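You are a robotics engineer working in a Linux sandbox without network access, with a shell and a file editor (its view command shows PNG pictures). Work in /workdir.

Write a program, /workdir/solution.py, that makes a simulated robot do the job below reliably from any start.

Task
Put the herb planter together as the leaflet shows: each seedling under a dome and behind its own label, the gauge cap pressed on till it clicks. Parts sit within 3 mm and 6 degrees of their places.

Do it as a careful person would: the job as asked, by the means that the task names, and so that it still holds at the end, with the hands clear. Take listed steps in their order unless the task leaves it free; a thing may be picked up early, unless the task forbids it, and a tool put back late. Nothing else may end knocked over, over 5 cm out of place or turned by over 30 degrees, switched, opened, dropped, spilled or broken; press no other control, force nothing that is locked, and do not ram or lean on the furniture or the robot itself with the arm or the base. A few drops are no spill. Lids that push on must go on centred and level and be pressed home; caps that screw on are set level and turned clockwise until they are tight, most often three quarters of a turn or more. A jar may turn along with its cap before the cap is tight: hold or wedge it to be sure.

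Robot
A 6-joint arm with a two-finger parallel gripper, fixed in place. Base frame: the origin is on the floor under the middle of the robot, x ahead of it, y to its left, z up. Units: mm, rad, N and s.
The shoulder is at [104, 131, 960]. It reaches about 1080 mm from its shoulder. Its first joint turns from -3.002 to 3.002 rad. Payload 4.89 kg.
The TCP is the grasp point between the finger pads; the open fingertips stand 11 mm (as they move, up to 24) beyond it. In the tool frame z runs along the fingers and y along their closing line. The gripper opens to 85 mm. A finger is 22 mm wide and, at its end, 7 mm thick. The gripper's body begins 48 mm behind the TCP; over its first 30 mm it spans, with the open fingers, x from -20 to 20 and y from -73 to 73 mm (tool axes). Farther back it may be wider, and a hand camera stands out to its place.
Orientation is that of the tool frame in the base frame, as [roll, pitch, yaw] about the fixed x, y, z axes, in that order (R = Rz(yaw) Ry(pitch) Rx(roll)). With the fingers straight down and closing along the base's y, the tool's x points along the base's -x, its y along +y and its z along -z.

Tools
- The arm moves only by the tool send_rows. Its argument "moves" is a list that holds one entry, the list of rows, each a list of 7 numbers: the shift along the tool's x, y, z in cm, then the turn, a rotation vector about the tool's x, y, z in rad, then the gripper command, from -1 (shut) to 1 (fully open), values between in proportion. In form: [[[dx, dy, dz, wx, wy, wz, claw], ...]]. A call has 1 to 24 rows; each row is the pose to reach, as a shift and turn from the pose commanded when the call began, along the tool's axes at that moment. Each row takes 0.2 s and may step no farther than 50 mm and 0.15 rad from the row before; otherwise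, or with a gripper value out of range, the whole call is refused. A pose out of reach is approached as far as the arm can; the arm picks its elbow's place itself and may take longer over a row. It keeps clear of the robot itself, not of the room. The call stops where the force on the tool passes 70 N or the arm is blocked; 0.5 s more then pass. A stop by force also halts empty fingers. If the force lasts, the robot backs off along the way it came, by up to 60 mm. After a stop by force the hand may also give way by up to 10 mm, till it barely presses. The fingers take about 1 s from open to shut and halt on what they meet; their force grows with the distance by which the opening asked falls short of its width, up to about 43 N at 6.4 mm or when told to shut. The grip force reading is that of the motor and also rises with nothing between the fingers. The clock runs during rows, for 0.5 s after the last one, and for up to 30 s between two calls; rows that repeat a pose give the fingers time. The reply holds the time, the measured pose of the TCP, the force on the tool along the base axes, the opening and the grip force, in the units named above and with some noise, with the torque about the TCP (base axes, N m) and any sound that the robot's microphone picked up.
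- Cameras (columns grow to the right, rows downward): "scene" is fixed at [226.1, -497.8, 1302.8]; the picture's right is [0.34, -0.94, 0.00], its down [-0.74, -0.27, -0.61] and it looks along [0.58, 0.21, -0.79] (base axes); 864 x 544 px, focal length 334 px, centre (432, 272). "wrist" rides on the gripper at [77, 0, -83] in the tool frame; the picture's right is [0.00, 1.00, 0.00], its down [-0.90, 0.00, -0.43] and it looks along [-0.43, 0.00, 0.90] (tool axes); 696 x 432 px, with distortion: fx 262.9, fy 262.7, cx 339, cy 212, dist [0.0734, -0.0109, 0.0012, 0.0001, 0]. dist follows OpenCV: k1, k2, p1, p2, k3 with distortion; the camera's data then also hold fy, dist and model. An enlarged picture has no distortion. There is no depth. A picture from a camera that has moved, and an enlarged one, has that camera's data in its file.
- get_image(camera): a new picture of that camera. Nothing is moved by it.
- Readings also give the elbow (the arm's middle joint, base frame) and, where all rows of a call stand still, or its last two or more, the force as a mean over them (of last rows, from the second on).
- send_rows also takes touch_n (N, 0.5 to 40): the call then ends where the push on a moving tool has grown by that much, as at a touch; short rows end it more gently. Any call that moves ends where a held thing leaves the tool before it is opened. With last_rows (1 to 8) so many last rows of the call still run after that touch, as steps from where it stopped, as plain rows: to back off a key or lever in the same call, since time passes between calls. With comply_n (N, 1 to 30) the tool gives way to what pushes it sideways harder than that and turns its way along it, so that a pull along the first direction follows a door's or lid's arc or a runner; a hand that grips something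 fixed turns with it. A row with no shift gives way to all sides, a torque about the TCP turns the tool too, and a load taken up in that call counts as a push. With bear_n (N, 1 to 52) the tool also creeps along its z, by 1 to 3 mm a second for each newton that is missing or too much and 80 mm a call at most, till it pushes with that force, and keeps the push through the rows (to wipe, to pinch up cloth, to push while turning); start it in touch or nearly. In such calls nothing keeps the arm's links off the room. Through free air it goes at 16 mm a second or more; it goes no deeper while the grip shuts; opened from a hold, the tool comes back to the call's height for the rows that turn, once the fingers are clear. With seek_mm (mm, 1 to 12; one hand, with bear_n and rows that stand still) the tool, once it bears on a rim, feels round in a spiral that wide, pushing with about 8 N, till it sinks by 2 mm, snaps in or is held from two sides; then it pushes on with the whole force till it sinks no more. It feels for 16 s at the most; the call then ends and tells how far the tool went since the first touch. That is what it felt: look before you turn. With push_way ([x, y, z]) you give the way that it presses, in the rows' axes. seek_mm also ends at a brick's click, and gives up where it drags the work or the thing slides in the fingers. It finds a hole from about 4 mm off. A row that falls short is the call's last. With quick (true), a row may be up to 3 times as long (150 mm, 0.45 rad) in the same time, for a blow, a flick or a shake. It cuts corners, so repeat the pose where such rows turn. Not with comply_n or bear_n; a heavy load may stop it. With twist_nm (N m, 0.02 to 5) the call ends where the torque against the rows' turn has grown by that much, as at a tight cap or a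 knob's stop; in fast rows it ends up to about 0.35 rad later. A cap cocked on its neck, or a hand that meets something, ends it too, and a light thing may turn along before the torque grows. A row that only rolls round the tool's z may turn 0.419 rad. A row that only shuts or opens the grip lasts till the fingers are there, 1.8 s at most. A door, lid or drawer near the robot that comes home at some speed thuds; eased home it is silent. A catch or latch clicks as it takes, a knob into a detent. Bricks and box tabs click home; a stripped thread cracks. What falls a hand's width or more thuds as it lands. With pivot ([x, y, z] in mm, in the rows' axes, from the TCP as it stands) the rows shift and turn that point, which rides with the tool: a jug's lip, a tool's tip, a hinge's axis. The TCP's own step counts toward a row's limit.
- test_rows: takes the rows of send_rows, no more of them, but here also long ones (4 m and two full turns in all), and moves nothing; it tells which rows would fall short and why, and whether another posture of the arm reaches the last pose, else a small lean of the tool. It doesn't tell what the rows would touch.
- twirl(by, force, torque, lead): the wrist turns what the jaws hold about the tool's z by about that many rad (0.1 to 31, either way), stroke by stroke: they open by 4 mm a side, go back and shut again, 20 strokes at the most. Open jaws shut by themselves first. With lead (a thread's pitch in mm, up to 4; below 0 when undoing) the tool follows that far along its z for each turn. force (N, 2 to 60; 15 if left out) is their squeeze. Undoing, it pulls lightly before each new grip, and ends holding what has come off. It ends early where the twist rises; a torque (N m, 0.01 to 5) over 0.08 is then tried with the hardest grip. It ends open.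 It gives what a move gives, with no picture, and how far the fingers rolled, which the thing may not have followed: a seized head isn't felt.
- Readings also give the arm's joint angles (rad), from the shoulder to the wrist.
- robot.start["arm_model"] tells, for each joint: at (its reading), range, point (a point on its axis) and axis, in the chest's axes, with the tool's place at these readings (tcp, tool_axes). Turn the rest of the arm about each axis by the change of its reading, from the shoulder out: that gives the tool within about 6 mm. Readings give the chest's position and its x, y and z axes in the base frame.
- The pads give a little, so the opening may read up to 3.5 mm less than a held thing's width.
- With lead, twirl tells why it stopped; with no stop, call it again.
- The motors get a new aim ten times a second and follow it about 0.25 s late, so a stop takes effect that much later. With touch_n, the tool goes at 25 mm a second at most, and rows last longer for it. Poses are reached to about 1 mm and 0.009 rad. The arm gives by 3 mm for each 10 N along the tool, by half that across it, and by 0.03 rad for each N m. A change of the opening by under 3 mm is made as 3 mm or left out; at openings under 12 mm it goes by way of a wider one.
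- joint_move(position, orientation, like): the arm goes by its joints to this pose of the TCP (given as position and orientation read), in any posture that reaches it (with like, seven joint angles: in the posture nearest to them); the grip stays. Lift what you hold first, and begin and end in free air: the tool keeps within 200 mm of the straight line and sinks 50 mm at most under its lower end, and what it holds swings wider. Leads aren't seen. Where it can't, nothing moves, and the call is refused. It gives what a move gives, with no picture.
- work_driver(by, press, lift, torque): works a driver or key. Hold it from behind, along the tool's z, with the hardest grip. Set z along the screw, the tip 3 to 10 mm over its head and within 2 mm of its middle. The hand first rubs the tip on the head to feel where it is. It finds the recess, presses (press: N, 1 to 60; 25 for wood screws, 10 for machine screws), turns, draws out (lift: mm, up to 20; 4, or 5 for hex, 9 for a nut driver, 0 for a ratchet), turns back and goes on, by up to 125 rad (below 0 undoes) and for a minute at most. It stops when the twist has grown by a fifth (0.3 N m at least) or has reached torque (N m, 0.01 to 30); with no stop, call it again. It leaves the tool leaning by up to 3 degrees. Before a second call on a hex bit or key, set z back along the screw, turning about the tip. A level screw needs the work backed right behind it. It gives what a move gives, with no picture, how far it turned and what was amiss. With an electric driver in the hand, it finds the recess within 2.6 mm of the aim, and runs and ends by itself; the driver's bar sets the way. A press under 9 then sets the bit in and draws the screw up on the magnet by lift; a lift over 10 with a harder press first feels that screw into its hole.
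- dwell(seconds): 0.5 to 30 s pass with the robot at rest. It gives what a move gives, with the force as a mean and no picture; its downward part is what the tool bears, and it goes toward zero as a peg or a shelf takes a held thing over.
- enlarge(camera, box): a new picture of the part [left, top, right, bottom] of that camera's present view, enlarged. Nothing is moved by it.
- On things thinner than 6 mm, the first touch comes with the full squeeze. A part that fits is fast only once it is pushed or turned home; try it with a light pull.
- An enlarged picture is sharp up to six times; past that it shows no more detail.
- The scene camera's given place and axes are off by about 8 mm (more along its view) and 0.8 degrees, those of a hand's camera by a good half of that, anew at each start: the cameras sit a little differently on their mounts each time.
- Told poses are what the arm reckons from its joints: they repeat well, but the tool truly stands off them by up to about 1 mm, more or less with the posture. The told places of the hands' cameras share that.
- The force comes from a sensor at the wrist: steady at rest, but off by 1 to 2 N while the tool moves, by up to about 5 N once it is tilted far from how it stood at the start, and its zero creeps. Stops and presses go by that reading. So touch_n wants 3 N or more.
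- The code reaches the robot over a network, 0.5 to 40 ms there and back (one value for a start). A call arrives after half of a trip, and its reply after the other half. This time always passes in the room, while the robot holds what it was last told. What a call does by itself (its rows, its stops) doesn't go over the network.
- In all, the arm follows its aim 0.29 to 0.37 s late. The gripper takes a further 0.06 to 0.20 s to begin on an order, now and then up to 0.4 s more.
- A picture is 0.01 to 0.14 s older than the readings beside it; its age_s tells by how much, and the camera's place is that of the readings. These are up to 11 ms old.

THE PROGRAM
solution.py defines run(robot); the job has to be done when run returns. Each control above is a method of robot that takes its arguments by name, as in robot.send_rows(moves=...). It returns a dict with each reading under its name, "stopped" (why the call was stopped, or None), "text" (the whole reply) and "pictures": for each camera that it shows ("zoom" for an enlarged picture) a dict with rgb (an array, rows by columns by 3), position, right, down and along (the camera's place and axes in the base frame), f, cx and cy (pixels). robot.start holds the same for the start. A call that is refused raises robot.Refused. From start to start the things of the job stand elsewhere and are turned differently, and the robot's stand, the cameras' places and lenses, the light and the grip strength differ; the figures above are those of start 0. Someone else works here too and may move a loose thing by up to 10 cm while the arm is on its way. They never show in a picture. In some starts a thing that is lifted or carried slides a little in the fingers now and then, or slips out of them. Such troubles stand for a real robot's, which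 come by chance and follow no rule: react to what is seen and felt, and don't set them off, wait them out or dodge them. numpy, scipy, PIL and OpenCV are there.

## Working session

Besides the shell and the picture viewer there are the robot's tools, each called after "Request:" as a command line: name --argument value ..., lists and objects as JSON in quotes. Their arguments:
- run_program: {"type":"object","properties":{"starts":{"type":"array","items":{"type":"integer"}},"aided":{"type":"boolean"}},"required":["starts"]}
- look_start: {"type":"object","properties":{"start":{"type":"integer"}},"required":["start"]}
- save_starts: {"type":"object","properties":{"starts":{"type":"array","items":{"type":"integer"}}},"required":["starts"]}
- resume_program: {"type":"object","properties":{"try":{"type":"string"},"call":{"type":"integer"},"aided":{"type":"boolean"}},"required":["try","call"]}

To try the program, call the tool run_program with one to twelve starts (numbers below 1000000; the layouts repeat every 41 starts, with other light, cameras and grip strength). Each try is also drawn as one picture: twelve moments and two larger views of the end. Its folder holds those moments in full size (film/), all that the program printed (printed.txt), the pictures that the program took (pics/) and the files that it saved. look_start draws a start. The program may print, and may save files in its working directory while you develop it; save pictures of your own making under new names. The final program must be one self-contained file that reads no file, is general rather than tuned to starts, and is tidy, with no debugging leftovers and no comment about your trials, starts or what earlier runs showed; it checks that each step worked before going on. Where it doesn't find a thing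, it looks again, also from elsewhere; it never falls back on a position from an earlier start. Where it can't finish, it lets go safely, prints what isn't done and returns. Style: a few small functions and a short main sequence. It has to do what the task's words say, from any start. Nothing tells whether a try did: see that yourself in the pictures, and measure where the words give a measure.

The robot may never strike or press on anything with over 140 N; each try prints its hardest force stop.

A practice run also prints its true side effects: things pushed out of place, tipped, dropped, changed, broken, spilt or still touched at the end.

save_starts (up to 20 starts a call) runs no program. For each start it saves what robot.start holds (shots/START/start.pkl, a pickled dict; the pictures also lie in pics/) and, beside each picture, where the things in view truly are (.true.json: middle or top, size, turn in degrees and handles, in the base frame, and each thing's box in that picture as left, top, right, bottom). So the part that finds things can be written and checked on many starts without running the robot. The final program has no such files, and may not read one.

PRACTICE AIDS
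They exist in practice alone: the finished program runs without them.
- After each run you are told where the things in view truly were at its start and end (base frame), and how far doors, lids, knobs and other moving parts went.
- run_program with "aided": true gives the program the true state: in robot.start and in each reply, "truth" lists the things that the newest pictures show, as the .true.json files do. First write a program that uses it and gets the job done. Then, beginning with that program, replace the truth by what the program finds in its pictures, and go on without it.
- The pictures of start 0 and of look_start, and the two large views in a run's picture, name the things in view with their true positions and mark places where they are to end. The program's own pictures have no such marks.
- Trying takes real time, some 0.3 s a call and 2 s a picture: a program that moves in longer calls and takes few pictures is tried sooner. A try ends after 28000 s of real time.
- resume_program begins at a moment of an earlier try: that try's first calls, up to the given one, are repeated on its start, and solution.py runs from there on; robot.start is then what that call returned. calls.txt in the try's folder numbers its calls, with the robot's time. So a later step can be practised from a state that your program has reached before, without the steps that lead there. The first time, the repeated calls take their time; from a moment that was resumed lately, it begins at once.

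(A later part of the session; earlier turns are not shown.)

```bash
cd /workdir; cat src/d_vision.py
```

```text
# ---------------------------------------------------------------- vision

# For each colour: its hue, how far the hue may stray, and the ranges of saturation and brightness.
COLOURS = {"sage": (145, 50, 0.05, 0.7, 0.1, 9), "clay": (13, 10, 0.5, 9, 0.05, 9), "red": (2, 13, 0.45, 9, 0.2, 9),
           "blue": (214, 22, 0.22, 9, 0.05, 9), "green": (105, 35, 0.3, 9, 0.15, 9), "leaf": (100, 30, 0.3, 9, 0.33, 9),
           "blade": (110, 40, 0.3, 9, 0.04, 0.3), "purple": (300, 40, 0.22, 9, 0.08, 9),
           "yellow": (51, 9.5, 0.44, 9, 0.2, 9), "white": (0, 360, 0.001, 0.14, 0.55, 9)}


def ramp(excess, softness):
    return np.clip(0.5 + excess / softness, 0, 1)


def camera_pose(picture):
    return np.vstack([np.column_stack([picture[key] for key in ("right", "down", "along", "position")]), (0, 0, 0, 1)])


class View:
    """An enlarged picture, with maps of its edge directions and colours."""

    def __init__(self, picture, mount, blockers=()):
        self.told = camera_pose(picture)
        self.pose, self.blockers = self.told @ mount, list(blockers)
        self.focal, self.centre = picture["f"], np.array([picture["cx"], picture["cy"]]) - 0.5
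        self.image = cv2.GaussianBlur(picture["rgb"].astype(np.float32), (0, 0), 0.8)
        self.hsv = cv2.cvtColor(self.image / 255, cv2.COLOR_RGB2HSV)
        self.colours = {}
        log = np.log(cv2.GaussianBlur(self.image, (0, 0), 0.8) + 25)
        slope = cv2.Sobel(log, -1, 1, 0, scale=1 / 8) + 1j * cv2.Sobel(log, -1, 0, 1, scale=1 / 8)
        twice = (slope**2).sum(axis=2)
        self.edges = twice / (np.abs(twice) + 0.003)
        self.edges = self.edges * 0.6 + 0.4 * (blurred(self.edges.real, 2) + 1j * blurred(self.edges.imag, 2))

    def colour(self, name):
        """How well each pixel has that colour, from 0 to 1."""
        if name not in self.colours:
            hue, spread, palest, richest, darkest, lightest = COLOURS[name]
            h, s, v = np.moveaxis(self.hsv, 2, 0)
            self.colours[name] = (ramp(1 - abs((h - hue + 180) % 360 - 180) / spread, 0.6)
                                  * ramp((s + 0.002) / palest - 1, 0.45) * ramp(1 - s / richest, 0.8)
                                  * ramp(v / darkest - 1, 0.8) * ramp(1 - v / lightest, 0.6))
        return self.colours[name]

    def pixels(self, points):
        local = (points - self.pose[:3, 3]) @ self.pose[:3, :3]
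        return local[..., :2] / np.maximum(local[..., 2:], 1) * self.focal + self.centre

    def point(self, pixel, height):
        ray = self.pose[:3, :3] @ np.append((pixel - self.centre) / self.focal, 1)
        return self.pose[:3, 3] + ray * (height - self.pose[2, 3]) / ray[2]

    def holds(self, pixels, margin=0):
        return ((pixels > margin) & (pixels < np.array(self.image.shape[1::-1]) - 1 - margin)).all(axis=-1)

    def read(self, layer, pixels):
        inside = self.holds(pixels)
        columns, rows = np.moveaxis(np.round(pixels * inside[..., None]).astype(int), -1, 0)
        return layer[rows, columns] * inside


def blurred(layer, sigma):
    return cv2.GaussianBlur(np.ascontiguousarray(layer, np.float32), (0, 0), sigma)


def visible(points, eye, things):
    """Which points have nothing between them and the eye."""
    seen = np.ones(len(points), bool)
    for thing in things:
        if norm(np.cross(thing.middle - eye, unit(points - eye)), axis=1).min(initial=1e9) > thing.shape.size + 5:
            continue
        back = inv(thing.pose)
        starts = apply(back, points)
        rays = apply(back, eye) - starts + 1e-6
        for solid in (solid for solid in thing.shape.solids if solid.colour != "clear"):
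            crossings = np.sort([(solid.low - starts) / rays, (solid.high - starts) / rays], axis=0)
            enter, leave = crossings[0].max(axis=1).clip(0), crossings[1].min(axis=1).clip(None, 0.8)
            hit = np.nonzero(seen & (enter < leave))[0]
            inside = starts[hit] + np.linspace(enter[hit], leave[hit], 24)[..., None] * rays[hit]
            seen[hit] = solid.distance(inside).min(axis=0) > -0.15
    return seen


class Sight:
    """The edges and coloured points of a thing that a view should show, in the thing's frame."""

    def __init__(self, thing, view, others):
        shape, eye = thing.shape, view.pose[:3, 3]
        others = [other for other in view.blockers + others if other is not thing]
        self.view, self.colour, self.cover = view, view.colour(shape.colour), shape.cover
        whole = [thing, Thing(shape.holder, thing.pose)] if thing.in_holder else [thing]
        edges = np.vstack([edge for piece in whole for edge in piece.shape.edges]
                          + [edge for solid in shape.solids for edge in solid.outline(apply(inv(thing.pose), eye))])
        points, paint = apply(thing.pose, edges[:, 0]), apply(thing.pose, shape.paint)
        facing = visible(points, eye, whole) & (points[:, 2] > TABLE - 3)
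        painted = visible(paint, eye, whole) & (thing.distance(paint + unit(eye - paint)) > 0.25)
        self.edges = edges[facing & visible(points, eye, others)]
        self.paint = shape.paint[painted & visible(paint, eye, others)]
        self.shown = min(view.holds(view.pixels(apply(thing.pose, seen))).sum() / max(there.sum(), 1)
                         for seen, there in ((self.edges[:, 0], facing), (self.paint, painted)))

    def rate(self, poses):
        """For each pose, how well the edges and the colour match the picture, each up to 1."""
        def pixels(points):
            return self.view.pixels(points @ poses[:, :3, :3].transpose(0, 2, 1) + poses[:, None, :3, 3])

        def mean(values, at):
            return values.sum(axis=1) / np.maximum(self.view.holds(at).sum(axis=1), 0.6 * at.shape[1] + 4)

        at, paint = pixels(self.edges[:, 0]), pixels(self.paint)
        way = unit(pixels(self.edges.sum(axis=1)) - at) @ (1, -1j)
        edges = mean(-(self.view.read(self.view.edges, at) * way**2).real, at)
        return edges, np.minimum(mean(self.view.read(self.colour, paint), paint) / self.cover, 1)

    def match(self, pose):
        edges, colour = np.clip(self.rate(pose[None]), 0, 1)[:, 0]
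        return edges * ramp(colour - 0.2, 0.4)


def pooled(ratings, sights):
    """The mean over several sights, each counting by how much of the thing it shows."""
    return np.average(ratings, axis=0, weights=[sight.shown + 0.05 for sight in sights])


def varied(thing, changes):
    """The thing's pose, shifted and turned about its middle by each row of changes."""
    poses = np.tile(np.eye(4), (len(changes), 1, 1))
    poses[:, :3, :3] = Rotation.from_rotvec(changes[:, 3:]).as_matrix()
    poses[:, :3, 3] = changes[:, :3] + thing.middle - poses[:, :3, :3] @ thing.middle
    return poses @ thing.pose


def search(thing, sights, spread, rounds=6, caution=0.0):
    """Moves the thing to the best match that a narrowing random search finds; returns its rating."""
    noise = np.random.default_rng(0).normal
    best = np.zeros((1, len(spread)))
    for shrink in 0.55 ** np.arange(rounds):
        tries = np.vstack([best, np.repeat(best, 240 // len(best), axis=0) + shrink * noise(size=(240, len(spread)))])
        edges, colour = pooled([sight.rate(varied(thing, tries @ spread)) for sight in sights], sights)
        ratings = edges + np.minimum(colour, 0.4) + 0.15 * colour - caution * norm(tries, axis=1)
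        best = tries[np.argsort(-ratings)[:12]]
    thing.pose = varied(thing, best[:1] @ spread)[0]
    return ratings.max()


def edge_offsets(thing, sight, reach):
    """Finds each edge within reach (mm) in the picture.

    Returns the points, the ways across their edges, and the offsets found that way, all in mm.
    """
    view = sight.view
    points = apply(thing.pose, sight.edges[:, 0])
    rays = points - view.pose[:3, 3]
    across = unit(np.cross(rays, sight.edges[:, 1] @ thing.pose[:3, :3].T))
    at = view.pixels(points)
    normal = unit(view.pixels(points + sight.edges[:, 1] @ thing.pose[:3, :3].T) - at)[:, ::-1] * (1, -1)
    scale = ((view.pixels(points + across) - at) * normal).sum(axis=1)
    window = max(2.5, reach * np.median(abs(scale)))
    steps = np.arange(-window - 1, window + 1.01, 0.5)
    track = at[:, None] + steps[:, None] * normal[:, None]
    sideways = normal[:, None, ::-1] * (2, -2)
    profile = sum(cv2.remap(view.image, (track + k * sideways).astype(np.float32), None, cv2.INTER_LINEAR)
                  for k in (-1, 0, 1))
    slope = norm(profile[:, 2:] - profile[:, :-2], axis=2)
    peak = (slope * np.exp(-0.5 * (steps[1:-1] / window) ** 2)).argmax(axis=1).clip(1, slope.shape[1] - 2)
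    before, top, after = (slope[np.arange(len(peak)), peak + k] for k in (-1, 0, 1))
    found = (top > np.maximum(before, after)) & (top > 6) & view.holds(at, window + 4)
    offsets = steps[peak + 1] + 0.25 * (before - after) / np.minimum(before - 2 * top + after, -1e-6)
    return points[found], across[found], offsets[found] / scale[found]


def refine(things, views, others, spread, mount_spread=np.zeros((6, 6)), reaches=(2.5, 1.5, 1, 0.6, 0.6)):
    """Fits the things' poses, and the camera's mount as far as it may vary, to the edges in the views."""
    spreads = block_diag(*[spread] * len(things), mount_spread)
    strayed = np.zeros(len(spreads))
    for reach in reaches:
        slopes, offsets = [np.zeros((0, len(spreads)))], [np.zeros(0)]
        for (k, thing), view in product(enumerate(things), views):
            sight = Sight(thing, view, others)
            if len(sight.edges):
                points, across, offset = edge_offsets(thing, sight, reach)
                slope = np.zeros((len(points), spreads.shape[1]))
                slope[:, 6 * k:6 * k + 6] = np.hstack([across, np.cross(points - thing.middle, across)])
                slope[:, -6:] = -np.hstack([across @ view.pose[:3, :3],
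                                            np.cross(points - view.pose[:3, 3], across) @ view.pose[:3, :3]])
                slopes.append(slope @ spreads.T)
                offsets.append(offset)
        slopes, offsets, step = np.vstack(slopes), np.hstack(offsets), np.zeros(len(spreads))
        for _ in range(5):
            weighted = slopes.T / ((0.3 * reach) ** 2 + (offsets - slopes @ step) ** 2) / 8
            step = np.linalg.solve(weighted @ slopes + np.eye(len(step)), weighted @ offsets - strayed)
        strayed += step
        *changes, mount_change = (step @ spreads).reshape(-1, 6)
        for thing, change in zip(things, changes):
            thing.pose = varied(thing, change[None])[0]
        for view in views:
            view.pose = view.pose @ frame(mount_change[:3], mount_change[3:])
    for thing in things:
        sights = [Sight(thing, view, others) for view in views]
        thing.match = pooled([sight.match(thing.pose) for sight in sights], sights)


def refit(thing, views, others, spread, rounds=4, caution=0.0):
    """Fits a thing to the views, starting from where it is thought to be; returns its match."""
    search(thing, [Sight(thing, view, others) for view in views], spread, rounds, caution)
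    refine([thing], views, others, spread)
    return thing.match


def on_level(thing, shift, turn=None):
    """The spread of poses of a thing that may have slid and turned on its level."""
    turn = 0 if thing.shape.round and thing.upright else turn or shift / thing.shape.size / 2
    return np.diag([shift, shift, 0, 0, 0, turn])


def tumbled(thing):
    """The spread of poses of a thing that may lean on others."""
    return np.diag([2 + 0.05 * thing.shape.size] * 3 + [min(0.12, 10 / thing.shape.size)] * 3)


def headings(shape, rest):
    """The resting pose turned every way that looks different, with the middle of its colour at the origin."""
    count = 1 if shape.round and abs(rest[2, 2]) > 0.8 else 24
    return [spin(2 * np.pi * k / count) @ shifted(rest, -apply(rest, shape.paint).mean(axis=0)) for k in range(count)]


def guesses(shape, view, rest):
    """Poses at which the shape's colour forms a patch like the shape's own, the likeliest first."""
    centre, poses = apply(rest, shape.paint).mean(axis=0), headings(shape, rest)
    middle = view.point(np.array(view.image.shape[1::-1]) / 2, centre[2])
    patches = np.array([view.pixels(middle + apply(pose, shape.paint)) - view.pixels(middle) for pose in poses])
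    shrink = max(1, np.percentile(norm(patches, axis=2), 95) / 12)
    layer = cv2.resize(view.colour(shape.colour), None, fx=1 / shrink, fy=1 / shrink, interpolation=cv2.INTER_AREA)
    responses = []
    for patch in patches / shrink:
        kernel = np.histogram2d(*patch.T[::-1], bins=np.arange(-30.5, 31), density=True)[0]
        kernel = blurred(kernel, 1) - blurred(kernel, min(6, 1.3 * patch.std()))
        responses.append(cv2.filter2D(layer, -1, kernel, borderType=cv2.BORDER_CONSTANT))
    responses = np.array(responses)
    peaks = (responses == maximum_filter(responses, (5, 9, 9), mode="wrap")) & (responses > max(0.04, responses.max() / 3))
    return [shifted(poses[k], view.point((np.array([column, row]) + 0.5) * shrink, centre[2]))
            for k, row, column in np.argwhere(peaks)[np.argsort(-responses[peaks])]]


def detect(shape, view, others, rests):
    """The things of that shape that the view shows in one of the resting poses."""
    found = []
    for rest in rests:
        spread = on_level(Thing(shape, rest), 2 + 0.06 * shape.size, 0.12)
        things = [Thing(shape, pose) for pose in guesses(shape, view, rest)]
        for thing in [t for t in things if all(other.distance(t.middle) > 8 for other in others)][:12]:
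            if search(thing, [Sight(thing, view, others)], spread) > 0.5:
                refine([thing], [view], others, spread)
                found.append(thing)
    return distinct(found)


def distinct(things):
    """The things, best match first, without those that stand in the place of a better one."""
    kept = []
    for thing in sorted(things, key=lambda t: -t.match):
        if thing.match > 0.12 and all(norm((thing.middle - k.middle)[:2]) > 0.6 * k.shape.size for k in kept):
            kept.append(thing)
    return kept


def stray_colour(shape, views, others, grid):
    """The spots in the grid where the views agree on the shape's colour and no known thing explains it."""
    votes, count = np.zeros((2, len(grid)))
    for view in views:
        scale = view.focal / (view.pose[2, 3] - TABLE)
        free = np.ones(view.image.shape[:2], np.float32)
        for thing in (other for other in others if other.shape not in (TROUGH, DECK, TRAY, BOARD)):
            outline = cv2.convexHull(view.pixels(apply(thing.pose, thing.shape.hull)).clip(-5e3, 5e3).astype(np.int32))
            cv2.polylines(cv2.fillConvexPoly(free, outline, 0), [outline], True, 0, int(10 * scale) + 1)
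        layer, sigma, at = view.colour(shape.colour) * free, 0.5 * shape.paint.std(axis=0).max() * scale, view.pixels(grid)
        votes += view.read(blurred(layer, sigma) - blurred(layer, 3 * sigma), at)
        count += view.read(free, at)
    scores, spots = votes / (count + 2), []
    while len(spots) < 5 and scores.max() > 0.02:
        near = norm(grid - grid[scores.argmax()], axis=1) < shape.size
        spots.append(grid[near & (scores > 0.7 * scores.max())].mean(axis=0))
        scores[near] = 0
    return spots


def credibility(thing, sights, others):
    """1 for a thing that is in plain sight and rests on something; less if it is hidden, floating or sunk."""
    points = apply(thing.pose, thing.shape.hull)
    height = points[:, 2].min() - TABLE
    gap = min([height] + [other.distance(points).min() for other in others])
    return min(1, 2 * np.mean([sight.shown for sight in sights])) * ramp(16 - max(gap, -3 * height), 20)


def fit_anyhow(shape, spot, views, others, known=()):
    """The thing, standing, lying or leaning, that best matches the views and has its colour at the spot."""
    def promise(thing):
        sights = [Sight(thing, view, others) for view in views]
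        return search(thing, sights, tumbled(thing), rounds=3) * (1 + credibility(thing, sights, others))

    things = [Thing(shape, shifted(pose, spot)) for rest in (*shape.rests, *shape.falls) for pose in headings(shape, rest)]
    things = sorted(things, key=promise)[-5:] + [Thing(shape, pose) for pose in known]
    for thing in things:
        for scale in 1, 0.5:
            refit(thing, views, others, scale * tumbled(thing))
        thing.match *= credibility(thing, [Sight(thing, view, others) for view in views], others)
    return max(things, key=lambda thing: thing.match)


def read_label(label, views):
    """Turns a label's model round if the face in view tells that its lettering is on the other side."""
    eyes = [apply(inv(label.pose), view.pose[:3, 3]) - label.shape.middle for view in views]
    eye, view = max(zip(eyes, views), key=lambda pair: abs(unit(pair[0])[1]))
    face = np.array(list(product(range(-16, 17), [1.5 * np.sign(eye[1])], range(30, 43))))
    lettered = abs(view.read(view.edges, view.pixels(apply(label.pose, face)))).mean() > 0.12
    label.pose = label.pose @ spin(np.pi * (lettered == (eye[1] > 0)))


def fit_mount(views, sightings):
    """How the camera truly sits on the hand, from where one thing seems to lie in several views."""
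    thing = Thing(sightings[0].shape, sightings[0].pose)
    points = thing.shape.skin
    pixels = [view.pixels(apply(seen.pose, points)) for view, seen in zip(views, sightings)]

    def errors(x):
        thing.pose = frame((x[6], x[7], TABLE), x[8] * Z)
        for view in views:
            view.pose = view.told @ frame(x[:3], x[3:6])
        return np.hstack([(view.pixels(apply(thing.pose, points)) - at).ravel() for view, at in zip(views, pixels)])

    guess = [*np.zeros(6), *thing.pose[:2, 3], heading(thing.pose[:3, 0])]
    errors(least_squares(errors, guess, x_scale="jac").x)
    refine([thing], views, [], np.diag([3, 3, 0.3, 0.002, 0.002, 0.03]), np.diag([3, 3, 3, 0.01, 0.01, 0.01]))
    return inv(views[0].told) @ views[0].pose, thing
```

```bash
cd /workdir; cat src/e_plan.py src/f_bench.py
```

```text
# ---------------------------------------------------------------- planning

def fingertip(opening):
    """How far the fingertips stand beyond the TCP."""
    return 11 + 53.8 * (np.sqrt(1 - ((opening / 2 - 5.2) / 57.15) ** 2) - 0.758)


def hand(opening):
    """The gripper and its camera, in the tool frame."""
    half, tip = opening / 2, fingertip(opening)
    solids = [Box((-20, -half - 42, tip - 74), (20, half + 42, tip - 60)), Box((-20, -66, -95), (20, 66, tip - 74)),
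              Cone(-200, 45, -63, 43), Box((40, -20, -130), (100, 20, -86)), Box((-65, -20, -145), (-40, 20, -100))]
    for width, thickness, first, last in (11, 7.5, 0, 20), (12, 14, 20, 36), (14, 24, 36, 45), (14, 32, 45, 60):
        solids += [Box((-width, y, tip - last), (width, y + thickness, tip - first)) for y in (half, -half - thickness)]
    return Shape("hand", "", solids)


def gaps(tool, points, things, floor=TABLE):
    """The least distance of the arm and of points that ride with the tool from the floor and from each thing."""
    balls = posture(tool).balls
    points = np.vstack([apply(tool, points), balls[:, :3]])
    radii = np.pad(balls[:, 3], (len(points) - len(balls), 0))
    found = [(points[:, 2] - radii).min() - floor]
    for thing in things:
        near = norm(points - thing.middle, axis=1) < thing.shape.size + radii + 25
        if near.any():
            found.append((thing.distance(points[near]) - radii[near]).min())
    return np.array(found)


def awkwardness(tool, points, things):
    """How cramped a working pose is; infinite if the arm cannot take it or rise from it."""
    if not all(posture(shifted(tool, rise * Z)).reachable for rise in (0, 110)):
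        return np.inf
    room = gaps(tool, points, things)
    if room.min() < 0.5:
        return np.inf
    return (np.maximum(0, 14 - room) ** 2).sum() + 3 * posture(tool).roll ** 2


def grasps(grip, tilt):
    """The tool poses, in the part's frame, that hold it with the fingers leaning by tilt."""
    dip, side = abs(np.sin(tilt)), np.sign(tilt)
    toward_corner = np.clip(11 - (grip.length - 9) / max(dip, 1e-3), 0, 8)
    past = (11 + toward_corner) * np.cos(tilt)
    further = (dip > 0.6) * (min(max(past, 4), grip.deepest) - past)
    contact = frame(side * further * X) @ leaning(tilt) @ frame((side * toward_corner, 0, -fingertip(grip.width)))
    return [frame(grip.foot + (11 - toward_corner) * dip * Z) @ spin(turn * DEG) @ contact for turn in grip.turns]


def best_seating(shape, grip, grasp, seat, things):
    """The cost and the part's pose for putting it in its seat; a round part may be turned at will."""
    points = np.vstack([hand(grip.width + slack).hull for slack in (0, grip.slack)])
    seats = [seat @ spin(turn) for turn in np.arange(0, 360, 10 if shape.round else 360) * DEG]
    return min(((awkwardness(pose @ grasp, points, things), pose) for pose in seats), key=lambda option: option[0])


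def best_grasp(part, seat, things):
    """The grip and the grasp that best suit both the part's place and its seat, or None."""
    others, least, best = [thing for thing in things if thing is not part], np.inf, None
    for grip in part.shape.grips:
        points = np.vstack([hand(opening).hull for opening in (grip.wide, grip.width)])
        ends = [np.eye(4)] + [frame((2 * grip.foot[2] + grip.length) * Z) @ FLIP] * bool(seat[2, 2] < 0.8)
        for tilt, side, end in product(grip.tilts, (-1, 1), ends):
            if tilt**2 / 8 >= least:
                break
            options = [end @ grasp for grasp in grasps(grip, side * tilt * DEG)]
            options = [(awkwardness(part.pose @ grasp, points, others) + tilt**2 / 8, grasp) for grasp in options]
            for cost, grasp in sorted(options, key=lambda option: option[0])[:1 if part.shape.round else 2]:
                if cost < least:
                    cost += best_seating(part.shape, grip, grasp, seat, others)[0]
                if cost < least:
                    least, best = cost, (grip, grasp)
    return best


def raised(tool, level):
    """The pose lifted to that level, and drawn in toward the robot as far as its reach demands."""
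    tool = shifted(tool, max(0, level - tool[2, 3]) * Z)
    inward = unit((BASE - tool[:3, 3]) * (1, 1, 0))
    return next((pose for pose in (shifted(tool, way * inward) for way in range(0, 300, 10))
                 if posture(pose).reachable), tool)


def route(start, goal, points, things, floor):
    """The corners of the lowest way up, across and down that keeps clear of everything."""
    def room(a, b, height):
        return min(gaps(pose, points, things, height).min() if posture(pose).reachable else -1
                   for pose in glide(a, b, 15))

    least = min(room(start, start, TABLE), room(goal, goal, TABLE), 12) - 1
    for level in min(start[2, 3], goal[2, 3]) + np.arange(0, 400, 20):
        a, b = raised(start, level), raised(goal, level)
        if room(a, b, floor) > 14 and min(room(start, a, TABLE), room(b, goal, TABLE)) > max(least, -0.5):
            return [a, b, goal]
    raise Trouble("no free way was found")


def viewpoints(target, distance, side, slant, turn):
    """Tool poses that look down at the target from that side, or as nearly so as the arm can; the nearest first."""
    tool = spin(side + np.pi) @ frame(turn=-slant * Y) @ spin(np.pi + turn) @ leaning(12 * DEG)
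    axis = unit(np.cross(Z, BASE - target))
    for backing in range(0, 300, 20):
        sight = np.array([77, 0, -83]) + (distance + backing) * np.array([-np.sin(12 * DEG), 0, np.cos(12 * DEG)])
        poses = [frame(target, lean * DEG * axis) @ tool @ frame(-sight) for lean in sorted(range(-32, 70, 4), key=abs)]
        yield from [pose for pose in poses if posture(pose).reachable][:1]


# ---------------------------------------------------------------- the robot at its table

class Bench:
    """The robot, what it knows to be on the table, and what it holds."""

    def __init__(self, robot):
        self.robot, self.arm = robot, Arm(robot)
        self.camera = robot.start["pictures"]["wrist"]
        self.lens = inv(self.arm.pose) @ camera_pose(self.camera)
        self.mount, self.calibrated = np.eye(4), False
        self.planter, self.fixtures, self.loose = {}, {}, []
        self.held = self.grip = self.grasp = self.origin = None
        self.upset = False
        self.angles = cycle(np.array([(0, 20), (25, 10), (-25, 28)]) * DEG)

    @property
    def things(self):
        return [*self.planter.values(), *self.fixtures.values(), *self.loose]

    def look(self, points, margin):
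        """An enlarged picture of the hand camera that shows the points."""
        camera = self.camera
        local = apply(inv(self.arm.pose @ self.lens), points)
        depth = np.maximum(local[:, 2:], 30)
        squared = ((local[:, :2] / depth) ** 2).sum(axis=1, keepdims=True).clip(0, 2)
        bent = 1 + camera["dist"][0] * squared + camera["dist"][1] * squared**2
        pixels = local[:, :2] / depth * bent * camera["f"] + (camera["cx"], camera["cy"])
        pad, size = margin * camera["f"] / depth.mean(), np.array(camera["rgb"].shape[1::-1])
        box = [*np.clip(pixels.min(axis=0) - pad, 0, size - 40), *np.clip(pixels.max(axis=0) + pad, 40, size)]
        picture = self.robot.enlarge(camera="wrist", box=[float(side) for side in box])["pictures"]["zoom"]
        blockers = [Thing(hand(self.arm.width), self.arm.pose)]
        if self.held:
            self.held.pose = self.arm.pose @ inv(self.grasp)
            blockers.append(self.held)
        return View(picture, self.mount, blockers)

    def look_at(self, thing, margin=10):
        return self.look(apply(thing.pose, thing.shape.skin), margin)

    def vantage(self, target, *way):
        """The nearest pose for such a view that is clear of all things, or None."""
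        return next((tool for tool in viewpoints(target, *way)
                     if gaps(tool, hand(85).hull, self.things, TABLE + 110).min() > 20), None)

    def look_from(self, target, reach, distance, side, slant, turn=0):
        """A picture of a place from that side, taken from farther off if things are in the way."""
        tool = self.vantage(target, distance, side, slant, turn)
        if tool is None:
            raise Trouble("a place cannot be looked at")
        self.travel(tool)
        field = rectangle(-reach, reach, -1.5 * reach, 1.5 * reach, 0)[:, 0]
        return self.look(target + apply(spin(side + turn), field), 0)

    def look_around(self, target, reach, others=()):
        """Four close views of a place, from the sides on which the other things hide the least of it."""
        front, options = heading(-self.planter["trough"].pose[:3, 1]), []
        for aside, slant in np.array([(0, 0), (-55, 30), (0, 42), (55, 30), (120, 30), (180, 25), (-120, 30)]) * DEG:
            way = 280, front + aside, slant, -aside
            if (tool := self.vantage(target, *way)) is not None:
                seen = visible(target + ring(0, 30)[:, 0], (tool @ self.lens)[:3, 3], others).mean()
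                options.append((-round(4 * seen), len(options), way))
        if not options:
            raise Trouble("a place cannot be looked at")
        return [self.look_from(target, reach, *way) for *_, way in sorted(options)[:4]]

    def travel(self, goal):
        """Takes the hand, and what it holds, to the goal without touching anything."""
        points = hand(max(self.arm.width, self.arm.opening)).hull
        if self.held:
            points = np.vstack([points, apply(inv(self.grasp), self.held.shape.hull)])
        for corner in route(self.arm.aim, goal, points, self.things, TABLE + (30 if self.held else 110)):
            if abs(corner - self.arm.aim).max() > 0.5 or norm(turn_of(inv(corner) @ self.arm.aim)) > 0.01:
                self.move(corner)

    def reaches(self, goal, step=40, **options):
        """Moves straight toward the goal and tells whether it got there; Trouble if the held part is lost."""
        for _ in range(3):
            arrived = self.arm.move(goal, step, **options)
            if self.held and not self.grip.holds(self.arm.reading):
                name, self.held = self.held.shape.name, None
                raise Trouble(f"the {name} slipped out of the fingers")
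            if "left the tool" not in str(self.arm.reading["stopped"]):
                break
        return arrived

    def move(self, goal, step=40, **options):
        if not self.reaches(goal, step, **options):
            raise Trouble(f"the arm did not get through ({self.arm.reading['stopped']})")

    def rise(self, height):
        self.move(raised(self.arm.aim, self.arm.aim[2, 3] + height), step=12)

    def track(self, thing, view, shift=2.5):
        """Refits a thing that should be about where it was; Trouble if it is not there."""
        if refit(thing, [view], self.things, on_level(thing, shift), caution=0.04) < 0.25:
            raise Trouble(f"the {thing.shape.name} is not where it was")


def find_anywhere(bench, shape):
    """Looks round the robot until a large thing shows."""
    for bearing in np.array([-30, 0, -60, 30, 60, -90, 90]) * DEG:
        target = BASE * (1, 1, 0) + TABLE * Z + 630 * spin(bearing)[:3, 0]
        found = detect(shape, bench.look_from(target, 300, 520, bearing + np.pi, 0), [], shape.rests)
        if found and found[0].match > 0.5:
            return found[0]
    raise Trouble(f"the {shape.name} was not found")


def calibrate(bench):
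    """Finds how the camera sits on the hand by looking at the deck from several sides."""
    deck, views, sightings = find_anywhere(bench, DECK), [], []
    side = heading(BASE - deck.middle)
    for distance, slant, turn in (330, 0, 0), (300, 12, 80), (240, 30, 0), (300, 12, -80), (250, -12, 0):
        view = bench.look_from(deck.middle, 150, distance, side, slant * DEG, turn * DEG)
        seen = Thing(DECK, deck.pose)
        search(seen, [Sight(seen, view, [])], on_level(seen, 10, 0.02))
        refine([seen], [view], [], np.diag([5, 5, 5, 0.01, 0.01, 0.02]))
        views.append(view)
        sightings.append(seen)
    mount, deck = fit_mount(views, sightings)
    if min(Sight(deck, view, []).match(deck.pose) for view in views) < 0.5:
        raise Trouble("the camera could not be calibrated")
    bench.mount, bench.calibrated = mount, True


def showing(thing, views, others):
    return [view for view in views if Sight(thing, view, others).shown > 0.6]


def find_all(shape, views, others, rests):
    """The things of that shape, in one of the resting poses, on which the views agree; best first."""
    found = distinct([thing for view in views for thing in detect(shape, view, others, rests) if thing.match > 0.25])
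    for thing in found:
        seen = showing(thing, views, others)
        if seen:
            refit(thing, seen, others, on_level(thing, 3, 0.05))
        thing.match *= min(1, 0.4 + 0.3 * len(seen))
    return [thing for thing in distinct(found) if thing.match > 0.25]


def find_strays(bench, shape, views):
    """What might be things of that shape, wherever and however they have fallen."""
    grid = apply(bench.planter["trough"].pose, np.mgrid[-620:580:6, -330:430:6, 2:130:6].reshape(3, -1).T)
    found = []
    for spot in stray_colour(shape, views, bench.things, grid):
        nearest = sorted((view for view in views if view.holds(view.pixels(spot), 20)),
                         key=lambda view: norm(view.pose[:3, 3] - spot))
        if nearest:
            found.append(fit_anyhow(shape, spot, nearest[:4], bench.things))
    return found


def examine(bench, part, seat=None):
    """Looks closely at a part that may have fallen or been knocked, and tells whether it is there."""
    others = [thing for thing in bench.things if thing is not part]
    views = bench.look_around(part.middle, part.shape.size + 45, others)
    found = fit_anyhow(part.shape, apply(part.pose, part.shape.paint).mean(axis=0), views, others, [part.pose])
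    if seat is not None:
        seated = Thing(part.shape, seat)
        if refit(seated, views, others, on_level(seated, 1), caution=0.04) > max(0.2, found.match - 0.06):
            found = seated
    part.pose, part.match = found.pose, found.match
    if part.shape in LABELS:
        read_label(part, views)
    return part.match > 0.22


def find_leaflet(trough, views):
    """The leaflet that stands behind the trough and faces it, as a list of one or none."""
    def behind(leaflet):
        pose = inv(trough.pose) @ leaflet.pose
        return abs(pose[0, 3]) < 350 and 60 < pose[1, 3] < 400 and pose[0, 0] > 0.8

    guessed = [Thing(LEAFLET, pose) for view in views for pose in guesses(LEAFLET, view, LEAFLET.rests[0])]
    leaflets = list(filter(behind, guessed))[:24]
    for leaflet in leaflets:
        seen = [view for view in views if Sight(leaflet, view, []).shown > 0.3] or views
        search(leaflet, [Sight(leaflet, view, []) for view in seen], on_level(leaflet, 25, 0.1), rounds=7)
        refine([leaflet], seen, [], on_level(leaflet, 10, 0.05), reaches=(6, 3, 1.5))
    return distinct(leaflets)[:1]


def find_stands(bench):
    """The tray and the board, where all three of their seedlings or labels still stand in them."""
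    for stand, shapes in (TRAY, SEEDLINGS), (BOARD, LABELS):
        places = np.array([thing.pose[:2, 3] for thing in bench.loose if thing.shape in shapes and thing.in_holder])
        if len(places) == 3:
            along = np.linalg.svd(places - places.mean(axis=0))[2][0]
            pose = frame((*places.mean(axis=0), TABLE), heading(along) * Z)
            yield Thing(stand, facing(pose, bench.planter["trough"].pose[:3, 1]))


def still_there(thing, views, others):
    enough, seen = max(0.25, 0.6 * thing.match), showing(thing, views, others)
    return seen and refit(thing, seen, others, on_level(thing, 2), caution=0.04) > enough


def look_over(bench):
    """Views that cover the whole table, from another angle each time. The planter is followed if it has moved."""
    if not bench.planter:
        trough = bench.planter["trough"] = find_anywhere(bench, TROUGH)
        trough.pose = facing(trough.pose, trough.middle - BASE)
    trough = bench.planter["trough"]
    aside, slant = next(bench.angles)
    spots = [(x, y, 30) for row, y in enumerate((-150, 30, 210)) for x in (380, 120, -140, -400)[::(-1) ** row]]
    views = [bench.look_from(spot, 180, 410, heading(-trough.pose[:3, 1]) + aside, slant, -aside)
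             for spot in apply(trough.pose, np.array(spots))]
    top = bench.planter.get("deck", trough)
    if top is trough or not still_there(replace(top), views, [thing for thing in bench.things if thing is not top]):
        for found in find_all(top.shape, views, [], [frame(top.pose[2, 3] * Z)])[:1]:
            moved = facing(found.pose, top.pose[:3, 1]) @ inv(top.pose)
            for thing in bench.planter.values():
                thing.pose = moved @ thing.pose
    return views


def survey(bench, wanted):
    """Finds the planter, the leaflet and the parts that are still wanted, looking again while any is missing."""
    def apart(thing):
        return all(other.distance(thing.middle) > 5 and norm(other.middle - thing.middle) > 20 for other in bench.loose)

    for _ in range(3):
        views = look_over(bench)
        trough = bench.planter["trough"]
        if LEAFLET not in bench.fixtures:
            bench.fixtures.update((LEAFLET, leaflet) for leaflet in find_leaflet(trough, views))
        bench.loose = [thing for thing in bench.loose if still_there(thing, views, bench.things)]
        missing = Counter(wanted) - Counter(thing.shape for thing in bench.loose)
        found = [thing for shape in missing for thing in find_all(shape, views, bench.things, shape.rests)]
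        found += [thing for shape in missing if bench.upset for thing in find_strays(bench, shape, views)]
        for thing in sorted(found, key=lambda t: -t.match + max(0, norm(t.middle - trough.middle) - 550) / 500):
            if thing.shape in LABELS:
                thing.pose = facing(thing.pose, trough.pose[:3, 1])
            if missing[thing.shape] and thing.match > 0.08 and apart(thing):
                if not bench.upset or (examine(bench, thing) and apart(thing)):
                    bench.loose.append(thing)
                    missing[thing.shape] -= 1
        bench.fixtures.update((stand.shape, stand) for stand in find_stands(bench))
        if LEAFLET in bench.fixtures and not any(missing.values()):
            return
        bench.upset |= any(missing.values())
```

```bash
cd /workdir; cat src/g_job.py
```

```text
# ---------------------------------------------------------------- the job

@dataclass
class Step:
    """A part, the earlier part that takes it, and its seat in that part's frame.

    The part hovers `hover` over its seat, meets the opening at `entry`, has `play` sideways there,
    and is let go `drop` over its seat. A close fit has a `hook`: the point of the part that goes
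    first, the shift that makes that point clear the rim, and the tilt that keeps the rest up.
    """
    name: str
    shape: Shape
    host: str
    seat: tuple
    hover: float
    entry: float
    play: float
    drop: float = 0
    hook: tuple = None
    turn: float = 0


SIDES = "left", "middle", "right"
STEPS = [Step("deck", DECK, "trough", (0, 0, 58), 25, 11, 2, hook=((143, 53, 0), (-2.5, -2.5, 0), (-4.5, 3, 0))),
         *(Step(f"{side} pot", POT, "deck", (x, HOLE_Y, -41), 66, 46, 4, drop=2) for side, x in zip(SIDES, POT_XS)),
         *(Step(herb.name, herb, f"{side} pot", (0, 0, 4), 60, 46, 3, drop=11) for side, herb in zip(SIDES, SEEDLINGS)),
         Step("gauge tube", TUBE, "deck", (GAUGE_X, HOLE_Y, -52), 66, 57, 0.9),
         Step("gauge float", FLOAT, "gauge tube", (0, 0, 5), 92, 83, 2),
         Step("gauge cap", CAP, "gauge tube", (0, 0, 81), 38, 7, 1.2, hook=((10.3, 0, 0), (2.2, 0, 0), (0, 10, 0))),
         *(Step(f"{side} dome", DOME, f"{side} pot", (0, 0, 50), 62, 8, 1.5) for side in SIDES),
         *(Step(tag.name, tag, "deck", (x, SLOT_Y, 6), 24, 14, 1.2) for x, tag in zip(POT_XS, LABELS))]


def seat_of(bench, step):
    return bench.planter[step.host].pose @ frame(step.seat, step.turn * Z)


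def is_seated(part, seat):
    off = inv(seat) @ part.pose
    turn = np.arccos(min(1, off[2, 2])) if part.shape.round else norm(turn_of(off))
    return norm(apply(off, part.shape.middle) - part.shape.middle) < 3.5 and turn < 6 * DEG


def plan(bench, part, step):
    return best_grasp(part, shifted(seat_of(bench, step), step.drop * Z), bench.things)


def pick(bench, part, choice):
    """Takes the part up with the chosen grip and grasp."""
    if not choice:
        raise Trouble(f"no grasp reaches the {part.shape.name}")
    arm, (grip, grasp) = bench.arm, choice
    arm.opening = grip.wide
    tips = apply(part.pose @ grasp, fingertip(grip.width) * Z)[2]
    above = apply(part.pose, part.shape.hull)[:, 2].max() + 18 - tips
    bench.travel(raised(part.pose @ grasp, (part.pose @ grasp)[2, 3] + max(above, TABLE + 135 - tips)))
    bench.track(part, bench.look_at(part, 40), shift=4)
    bench.move(shifted(part.pose @ grasp, above * Z), step=20)
    bench.track(part, bench.look_at(part))
    bench.move(shifted(part.pose @ grasp, (above - 4) * Z))
    bench.reaches(shifted(part.pose @ grasp, -grip.sink * Z), step=4, touch_n=4)
    if norm((arm.pose - part.pose @ grasp)[:3, 3]) > 4:
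        raise Trouble(f"the fingers were blocked on their way to the {part.shape.name}")
    for opening in grip.closing:
        arm.grip(opening)
    bench.loose.remove(part)
    if not grip.holds(arm.reading):
        arm.grip(grip.wide)
        raise Trouble(f"the fingers missed the {part.shape.name}")
    bench.held, bench.grip, bench.grasp, bench.origin = part, grip, grasp, part.pose
    bench.rise(48)


def measure_hold(bench, view):
    """Finds how the held part truly sits between the fingers; of a soft part, only that it is there."""
    part, tool = bench.held, bench.arm.pose
    if bench.grip.soft:
        if sum(Sight(part, view, []).rate(part.pose[None]))[0] < 0.25:
            raise Trouble(f"the {part.shape.name} is not seen in the fingers")
        return
    lever = part.middle - apply(tool, (fingertip(bench.arm.width) - 6) * Z)
    shifts = [tool[:3, 0], 0.3 * tool[:3, 1], 2 * Z]
    turns = [0.008 * tool[:3, 0], 0.03 * tool[:3, 1], 0.008 * tool[:3, 2]]
    spread = np.array([[*shift, 0, 0, 0] for shift in shifts] + [[*np.cross(turn, lever), *turn] for turn in turns])
    refit(part, [view], [], spread, rounds=5, caution=0.04)
    bench.grasp = inv(part.pose) @ tool


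def line_up(bench, step):
    """Brings the held part over its seat, measures both afresh, and returns the part's pose in the seat."""
    part, host = bench.held, bench.planter[step.host]
    goal = shifted(seat_of(bench, step), step.drop * Z)
    cost, seating = best_seating(part.shape, bench.grip, bench.grasp, goal, bench.things)
    if cost == np.inf:
        raise Trouble(f"the {part.shape.name} cannot be seated as it is held")
    turn = inv(goal) @ seating
    bench.travel(shifted(seat_of(bench, step), step.hover * Z) @ turn @ bench.grasp)
    opening = apply(seat_of(bench, step), ring(step.entry, 25)[:, 0])
    view = bench.look(np.vstack([apply(bench.arm.pose @ inv(bench.grasp), part.shape.skin), opening]), 8)
    measure_hold(bench, view)
    bench.track(host, view if host.shape.round else bench.look_at(host), shift=1.5)
    return seat_of(bench, step) @ turn


def lower(bench, seat, height):
    """Lowers the held part to that height over the seat, or until it touches; returns the height reached."""
    bench.reaches(shifted(seat, height * Z) @ bench.grasp, step=2, touch_n=4)
    return (bench.arm.pose @ inv(bench.grasp))[2, 3] - seat[2, 3]


def tip_in(bench, step, rim):
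    """Lifts and tilts the held part, dips its low edge past the rim, draws it against the rim and rights it."""
    edge, aside, tilt = np.array(step.hook)
    towards = spin(heading(bench.grasp[:3, 0]) * step.shape.round)
    marks = np.array([(0, 0.5, 0), (1, 0.5, 1), (1, 0.3, 1), (1, -0.3, 1), (-0.9, -0.55, 1), (-0.6, -0.55, 0)])
    way = [mark for a, b in zip(marks, marks[1:]) for mark in np.linspace(a, b, 4, endpoint=False)] + [marks[-1]]
    moves = [frame(edge + shift * aside + up * step.entry * Z, turn * tilt * DEG) @ frame(-edge) for shift, up, turn in way]
    bench.arm.send([rim @ towards @ move @ inv(towards) @ bench.grasp for move in moves], touch_n=18)


def insert(bench, step):
    """Puts the held part into its seat, trying around the opening wherever it lands on the rim."""
    for spread in 1, 1.4, 2:
        seat = line_up(bench, step)
        bench.move(shifted(seat, (step.hover - 2) * Z) @ bench.grasp)
        for k in range(7):
            aim = shifted(seat, bool(k) * spread * step.play * spin(k + spread)[:3, 0])
            if k:
                bench.move(shifted(aim, (step.entry + 4) * Z) @ bench.grasp, step=5)
            height = lower(bench, aim, step.drop or -2.5)
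            if step.hook and abs(height - step.entry) < 4:
                tip_in(bench, step, shifted(aim, height * Z))
                height = lower(bench, aim, -2.5)
            if height < step.drop + 3.5:
                return seat
            bench.move(shifted(aim, max(step.entry + 4, height + 2) * Z) @ bench.grasp, step=5)
    raise Trouble(f"the {step.name} does not go in")


def let_go(bench, pose):
    """Opens the fingers, leaving the held part at that pose, and lifts them clear of it."""
    part, grip = bench.held, bench.grip
    bench.arm.grip(grip.width + grip.slack)
    part.pose, bench.held = pose, None
    bench.loose.append(part)
    bench.rise(grip.length + 50)


def set_down(bench, pose):
    """Takes the held part over the pose and lowers it till it is there or touches."""
    bench.travel(shifted(pose, 48 * Z) @ bench.grasp)
    bench.move(shifted(pose, 46 * Z) @ bench.grasp)
    lower(bench, pose, -1)
    let_go(bench, bench.arm.pose @ inv(bench.grasp))


def lay_aside(bench, part):
    """Lays an awkwardly fallen part on a free spot of the table, its top toward the robot."""
    spots = apply(bench.planter["trough"].pose, np.mgrid[-360:361:20, -200:101:20, 10:11].reshape(3, -1).T)
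    room = np.min([thing.distance(spots) for thing in bench.things if thing is not part], axis=0)
    spot = spots[np.argmax(np.minimum(room, 130) - 0.3 * abs(norm((spots - BASE)[:, :2], axis=1) - 680))]
    for rest in (pose for pose in (*part.shape.rests, *part.shape.falls) if abs(pose[2, 2]) < 0.5):
        pose = spin(heading(BASE - spot)) @ rest
        pose = shifted(pose, (spot - apply(pose, part.shape.middle)) * (1, 1, 0))
        if choice := best_grasp(part, pose, bench.things):
            pick(bench, part, choice)
            return set_down(bench, best_seating(part.shape, *choice, pose, bench.things)[1])


def turn_about(bench, part, step):
    """Brings a part that no grasp can take straight to its seat into a better pose, if there is one."""
    backward = replace(step, turn=np.pi)
    if part.shape in LABELS and (choice := plan(bench, part, backward)):
        pick(bench, part, choice)
        let_go(bench, insert(bench, backward))
    else:
        lay_aside(bench, part)
    examine(bench, part)


def place(bench, step):
    """Takes the step's part to its seat and makes sure that it stays there."""
    seat = seat_of(bench, step)
    parts = [thing for thing in bench.loose if thing.shape is step.shape]
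    part = min(parts, key=lambda thing: norm(thing.middle - seat[:3, 3]), default=None)
    if not part or (bench.upset and not examine(bench, part, seat)):
        raise Trouble(f"the {step.name} was not found")
    if not is_seated(part, seat):
        choice = plan(bench, part, step)
        for _ in range(2):
            if not choice:
                turn_about(bench, part, step)
                choice = plan(bench, part, step)
        pick(bench, part, choice)
        let_go(bench, insert(bench, step))
        bench.track(part, bench.look_at(part), shift=1.5)
    bench.loose.remove(part)
    bench.planter[step.name] = part


def press_cap(bench):
    """Presses the cap down with the shut fingers until it clicks."""
    arm, cap = bench.arm, bench.planter["gauge cap"]
    others = [thing for thing in bench.things if thing.shape not in (CAP, FLOAT)]
    poses = [cap.pose @ frame(54 * Z) @ spin(turn * DEG) @ leaning(tilt * DEG) @ frame(-fingertip(0) * Z)
             for tilt in (0, -10, -20) for turn in range(0, 360, 15)]
    tool = min(poses, key=lambda pose: awkwardness(pose, hand(0).hull, others) + 1e4 * (1 + pose[2, 2]))
    arm.grip(0)
    for force in 50, 60:
        bench.travel(shifted(tool, 20 * Z))
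        arm.move(shifted(tool, -8 * Z), step=2, touch_n=4)
        while not arm.clicked and arm.reading["ft_force"][2] < force and arm.aim[2, 3] > tool[2, 3] - 40:
            if not arm.send([shifted(arm.aim, -1.5 * Z)] * 2):
                break
        bench.rise(90)
        if arm.clicked:
            return


def inspect(bench):
    """Checks from several sides that the domes and labels, which sit loosely, are all still in their seats."""
    views = bench.look_around(bench.planter["deck"].middle + 25 * Z, 100)
    for step in STEPS:
        part = bench.planter[step.name]
        if step.shape in (DECK, POT):
            refit(part, views, bench.things, on_level(part, 1.5), caution=0.04)
        elif step.shape in (DOME, *LABELS):
            for scale in 1, 0.5:
                refit(part, views, bench.things, scale * np.diag([2, 2, 2, 0.08, 0.08, 0.08]), rounds=5, caution=0.02)
            if step.shape in LABELS:
                read_label(part, views)
            if part.match < 0.2 or not is_seated(part, seat_of(bench, step)):
                bench.loose.append(bench.planter.pop(step.name))
    if bench.loose:
        raise Trouble(f"the {bench.loose[0].shape.name} is out of its seat")


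def withdraw(bench):
    """Sets down whatever is held, if possible where it came from, and lifts the hand clear."""
    with suppress(Trouble):
        if bench.held:
            bench.rise(30)
            set_down(bench, bench.origin)
    with suppress(Trouble):
        if bench.held:
            lower(bench, bench.arm.aim @ inv(bench.grasp), TABLE - 5 - bench.arm.aim[2, 3])
            let_go(bench, bench.arm.pose @ inv(bench.grasp))
    with suppress(Trouble):
        bench.rise(max(0, TABLE + 230 - bench.arm.aim[2, 3]))


def steps_left(bench):
    return [step for step in STEPS if step.name not in bench.planter]


def assemble(bench):
    """Does whatever steps of the leaflet are not done yet."""
    for step in STEPS:
        if step.name not in bench.planter:
            if step.shape is CAP:
                bench.arm.clicked = False
            place(bench, step)
        if step.shape is CAP and not bench.arm.clicked:
            press_cap(bench)
    inspect(bench)


def run(robot):
    bench, setbacks = Bench(robot), Counter()
    while setbacks[len(bench.planter)] < 6:
        try:
            if not bench.calibrated:
                calibrate(bench)
            survey(bench, [step.shape for step in steps_left(bench)])
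            assemble(bench)
            break
        except Trouble as trouble:
            print(f"Stopped short, as {trouble}.")
            withdraw(bench)
            setbacks[len(bench.planter)] += 1
            bench.upset = True
    undone = [step.name for step in steps_left(bench)] + ["the cap's click"] * (not bench.arm.clicked)
    print(f"Not done: {', '.join(undone)}." if undone else "The planter is put together.")
```

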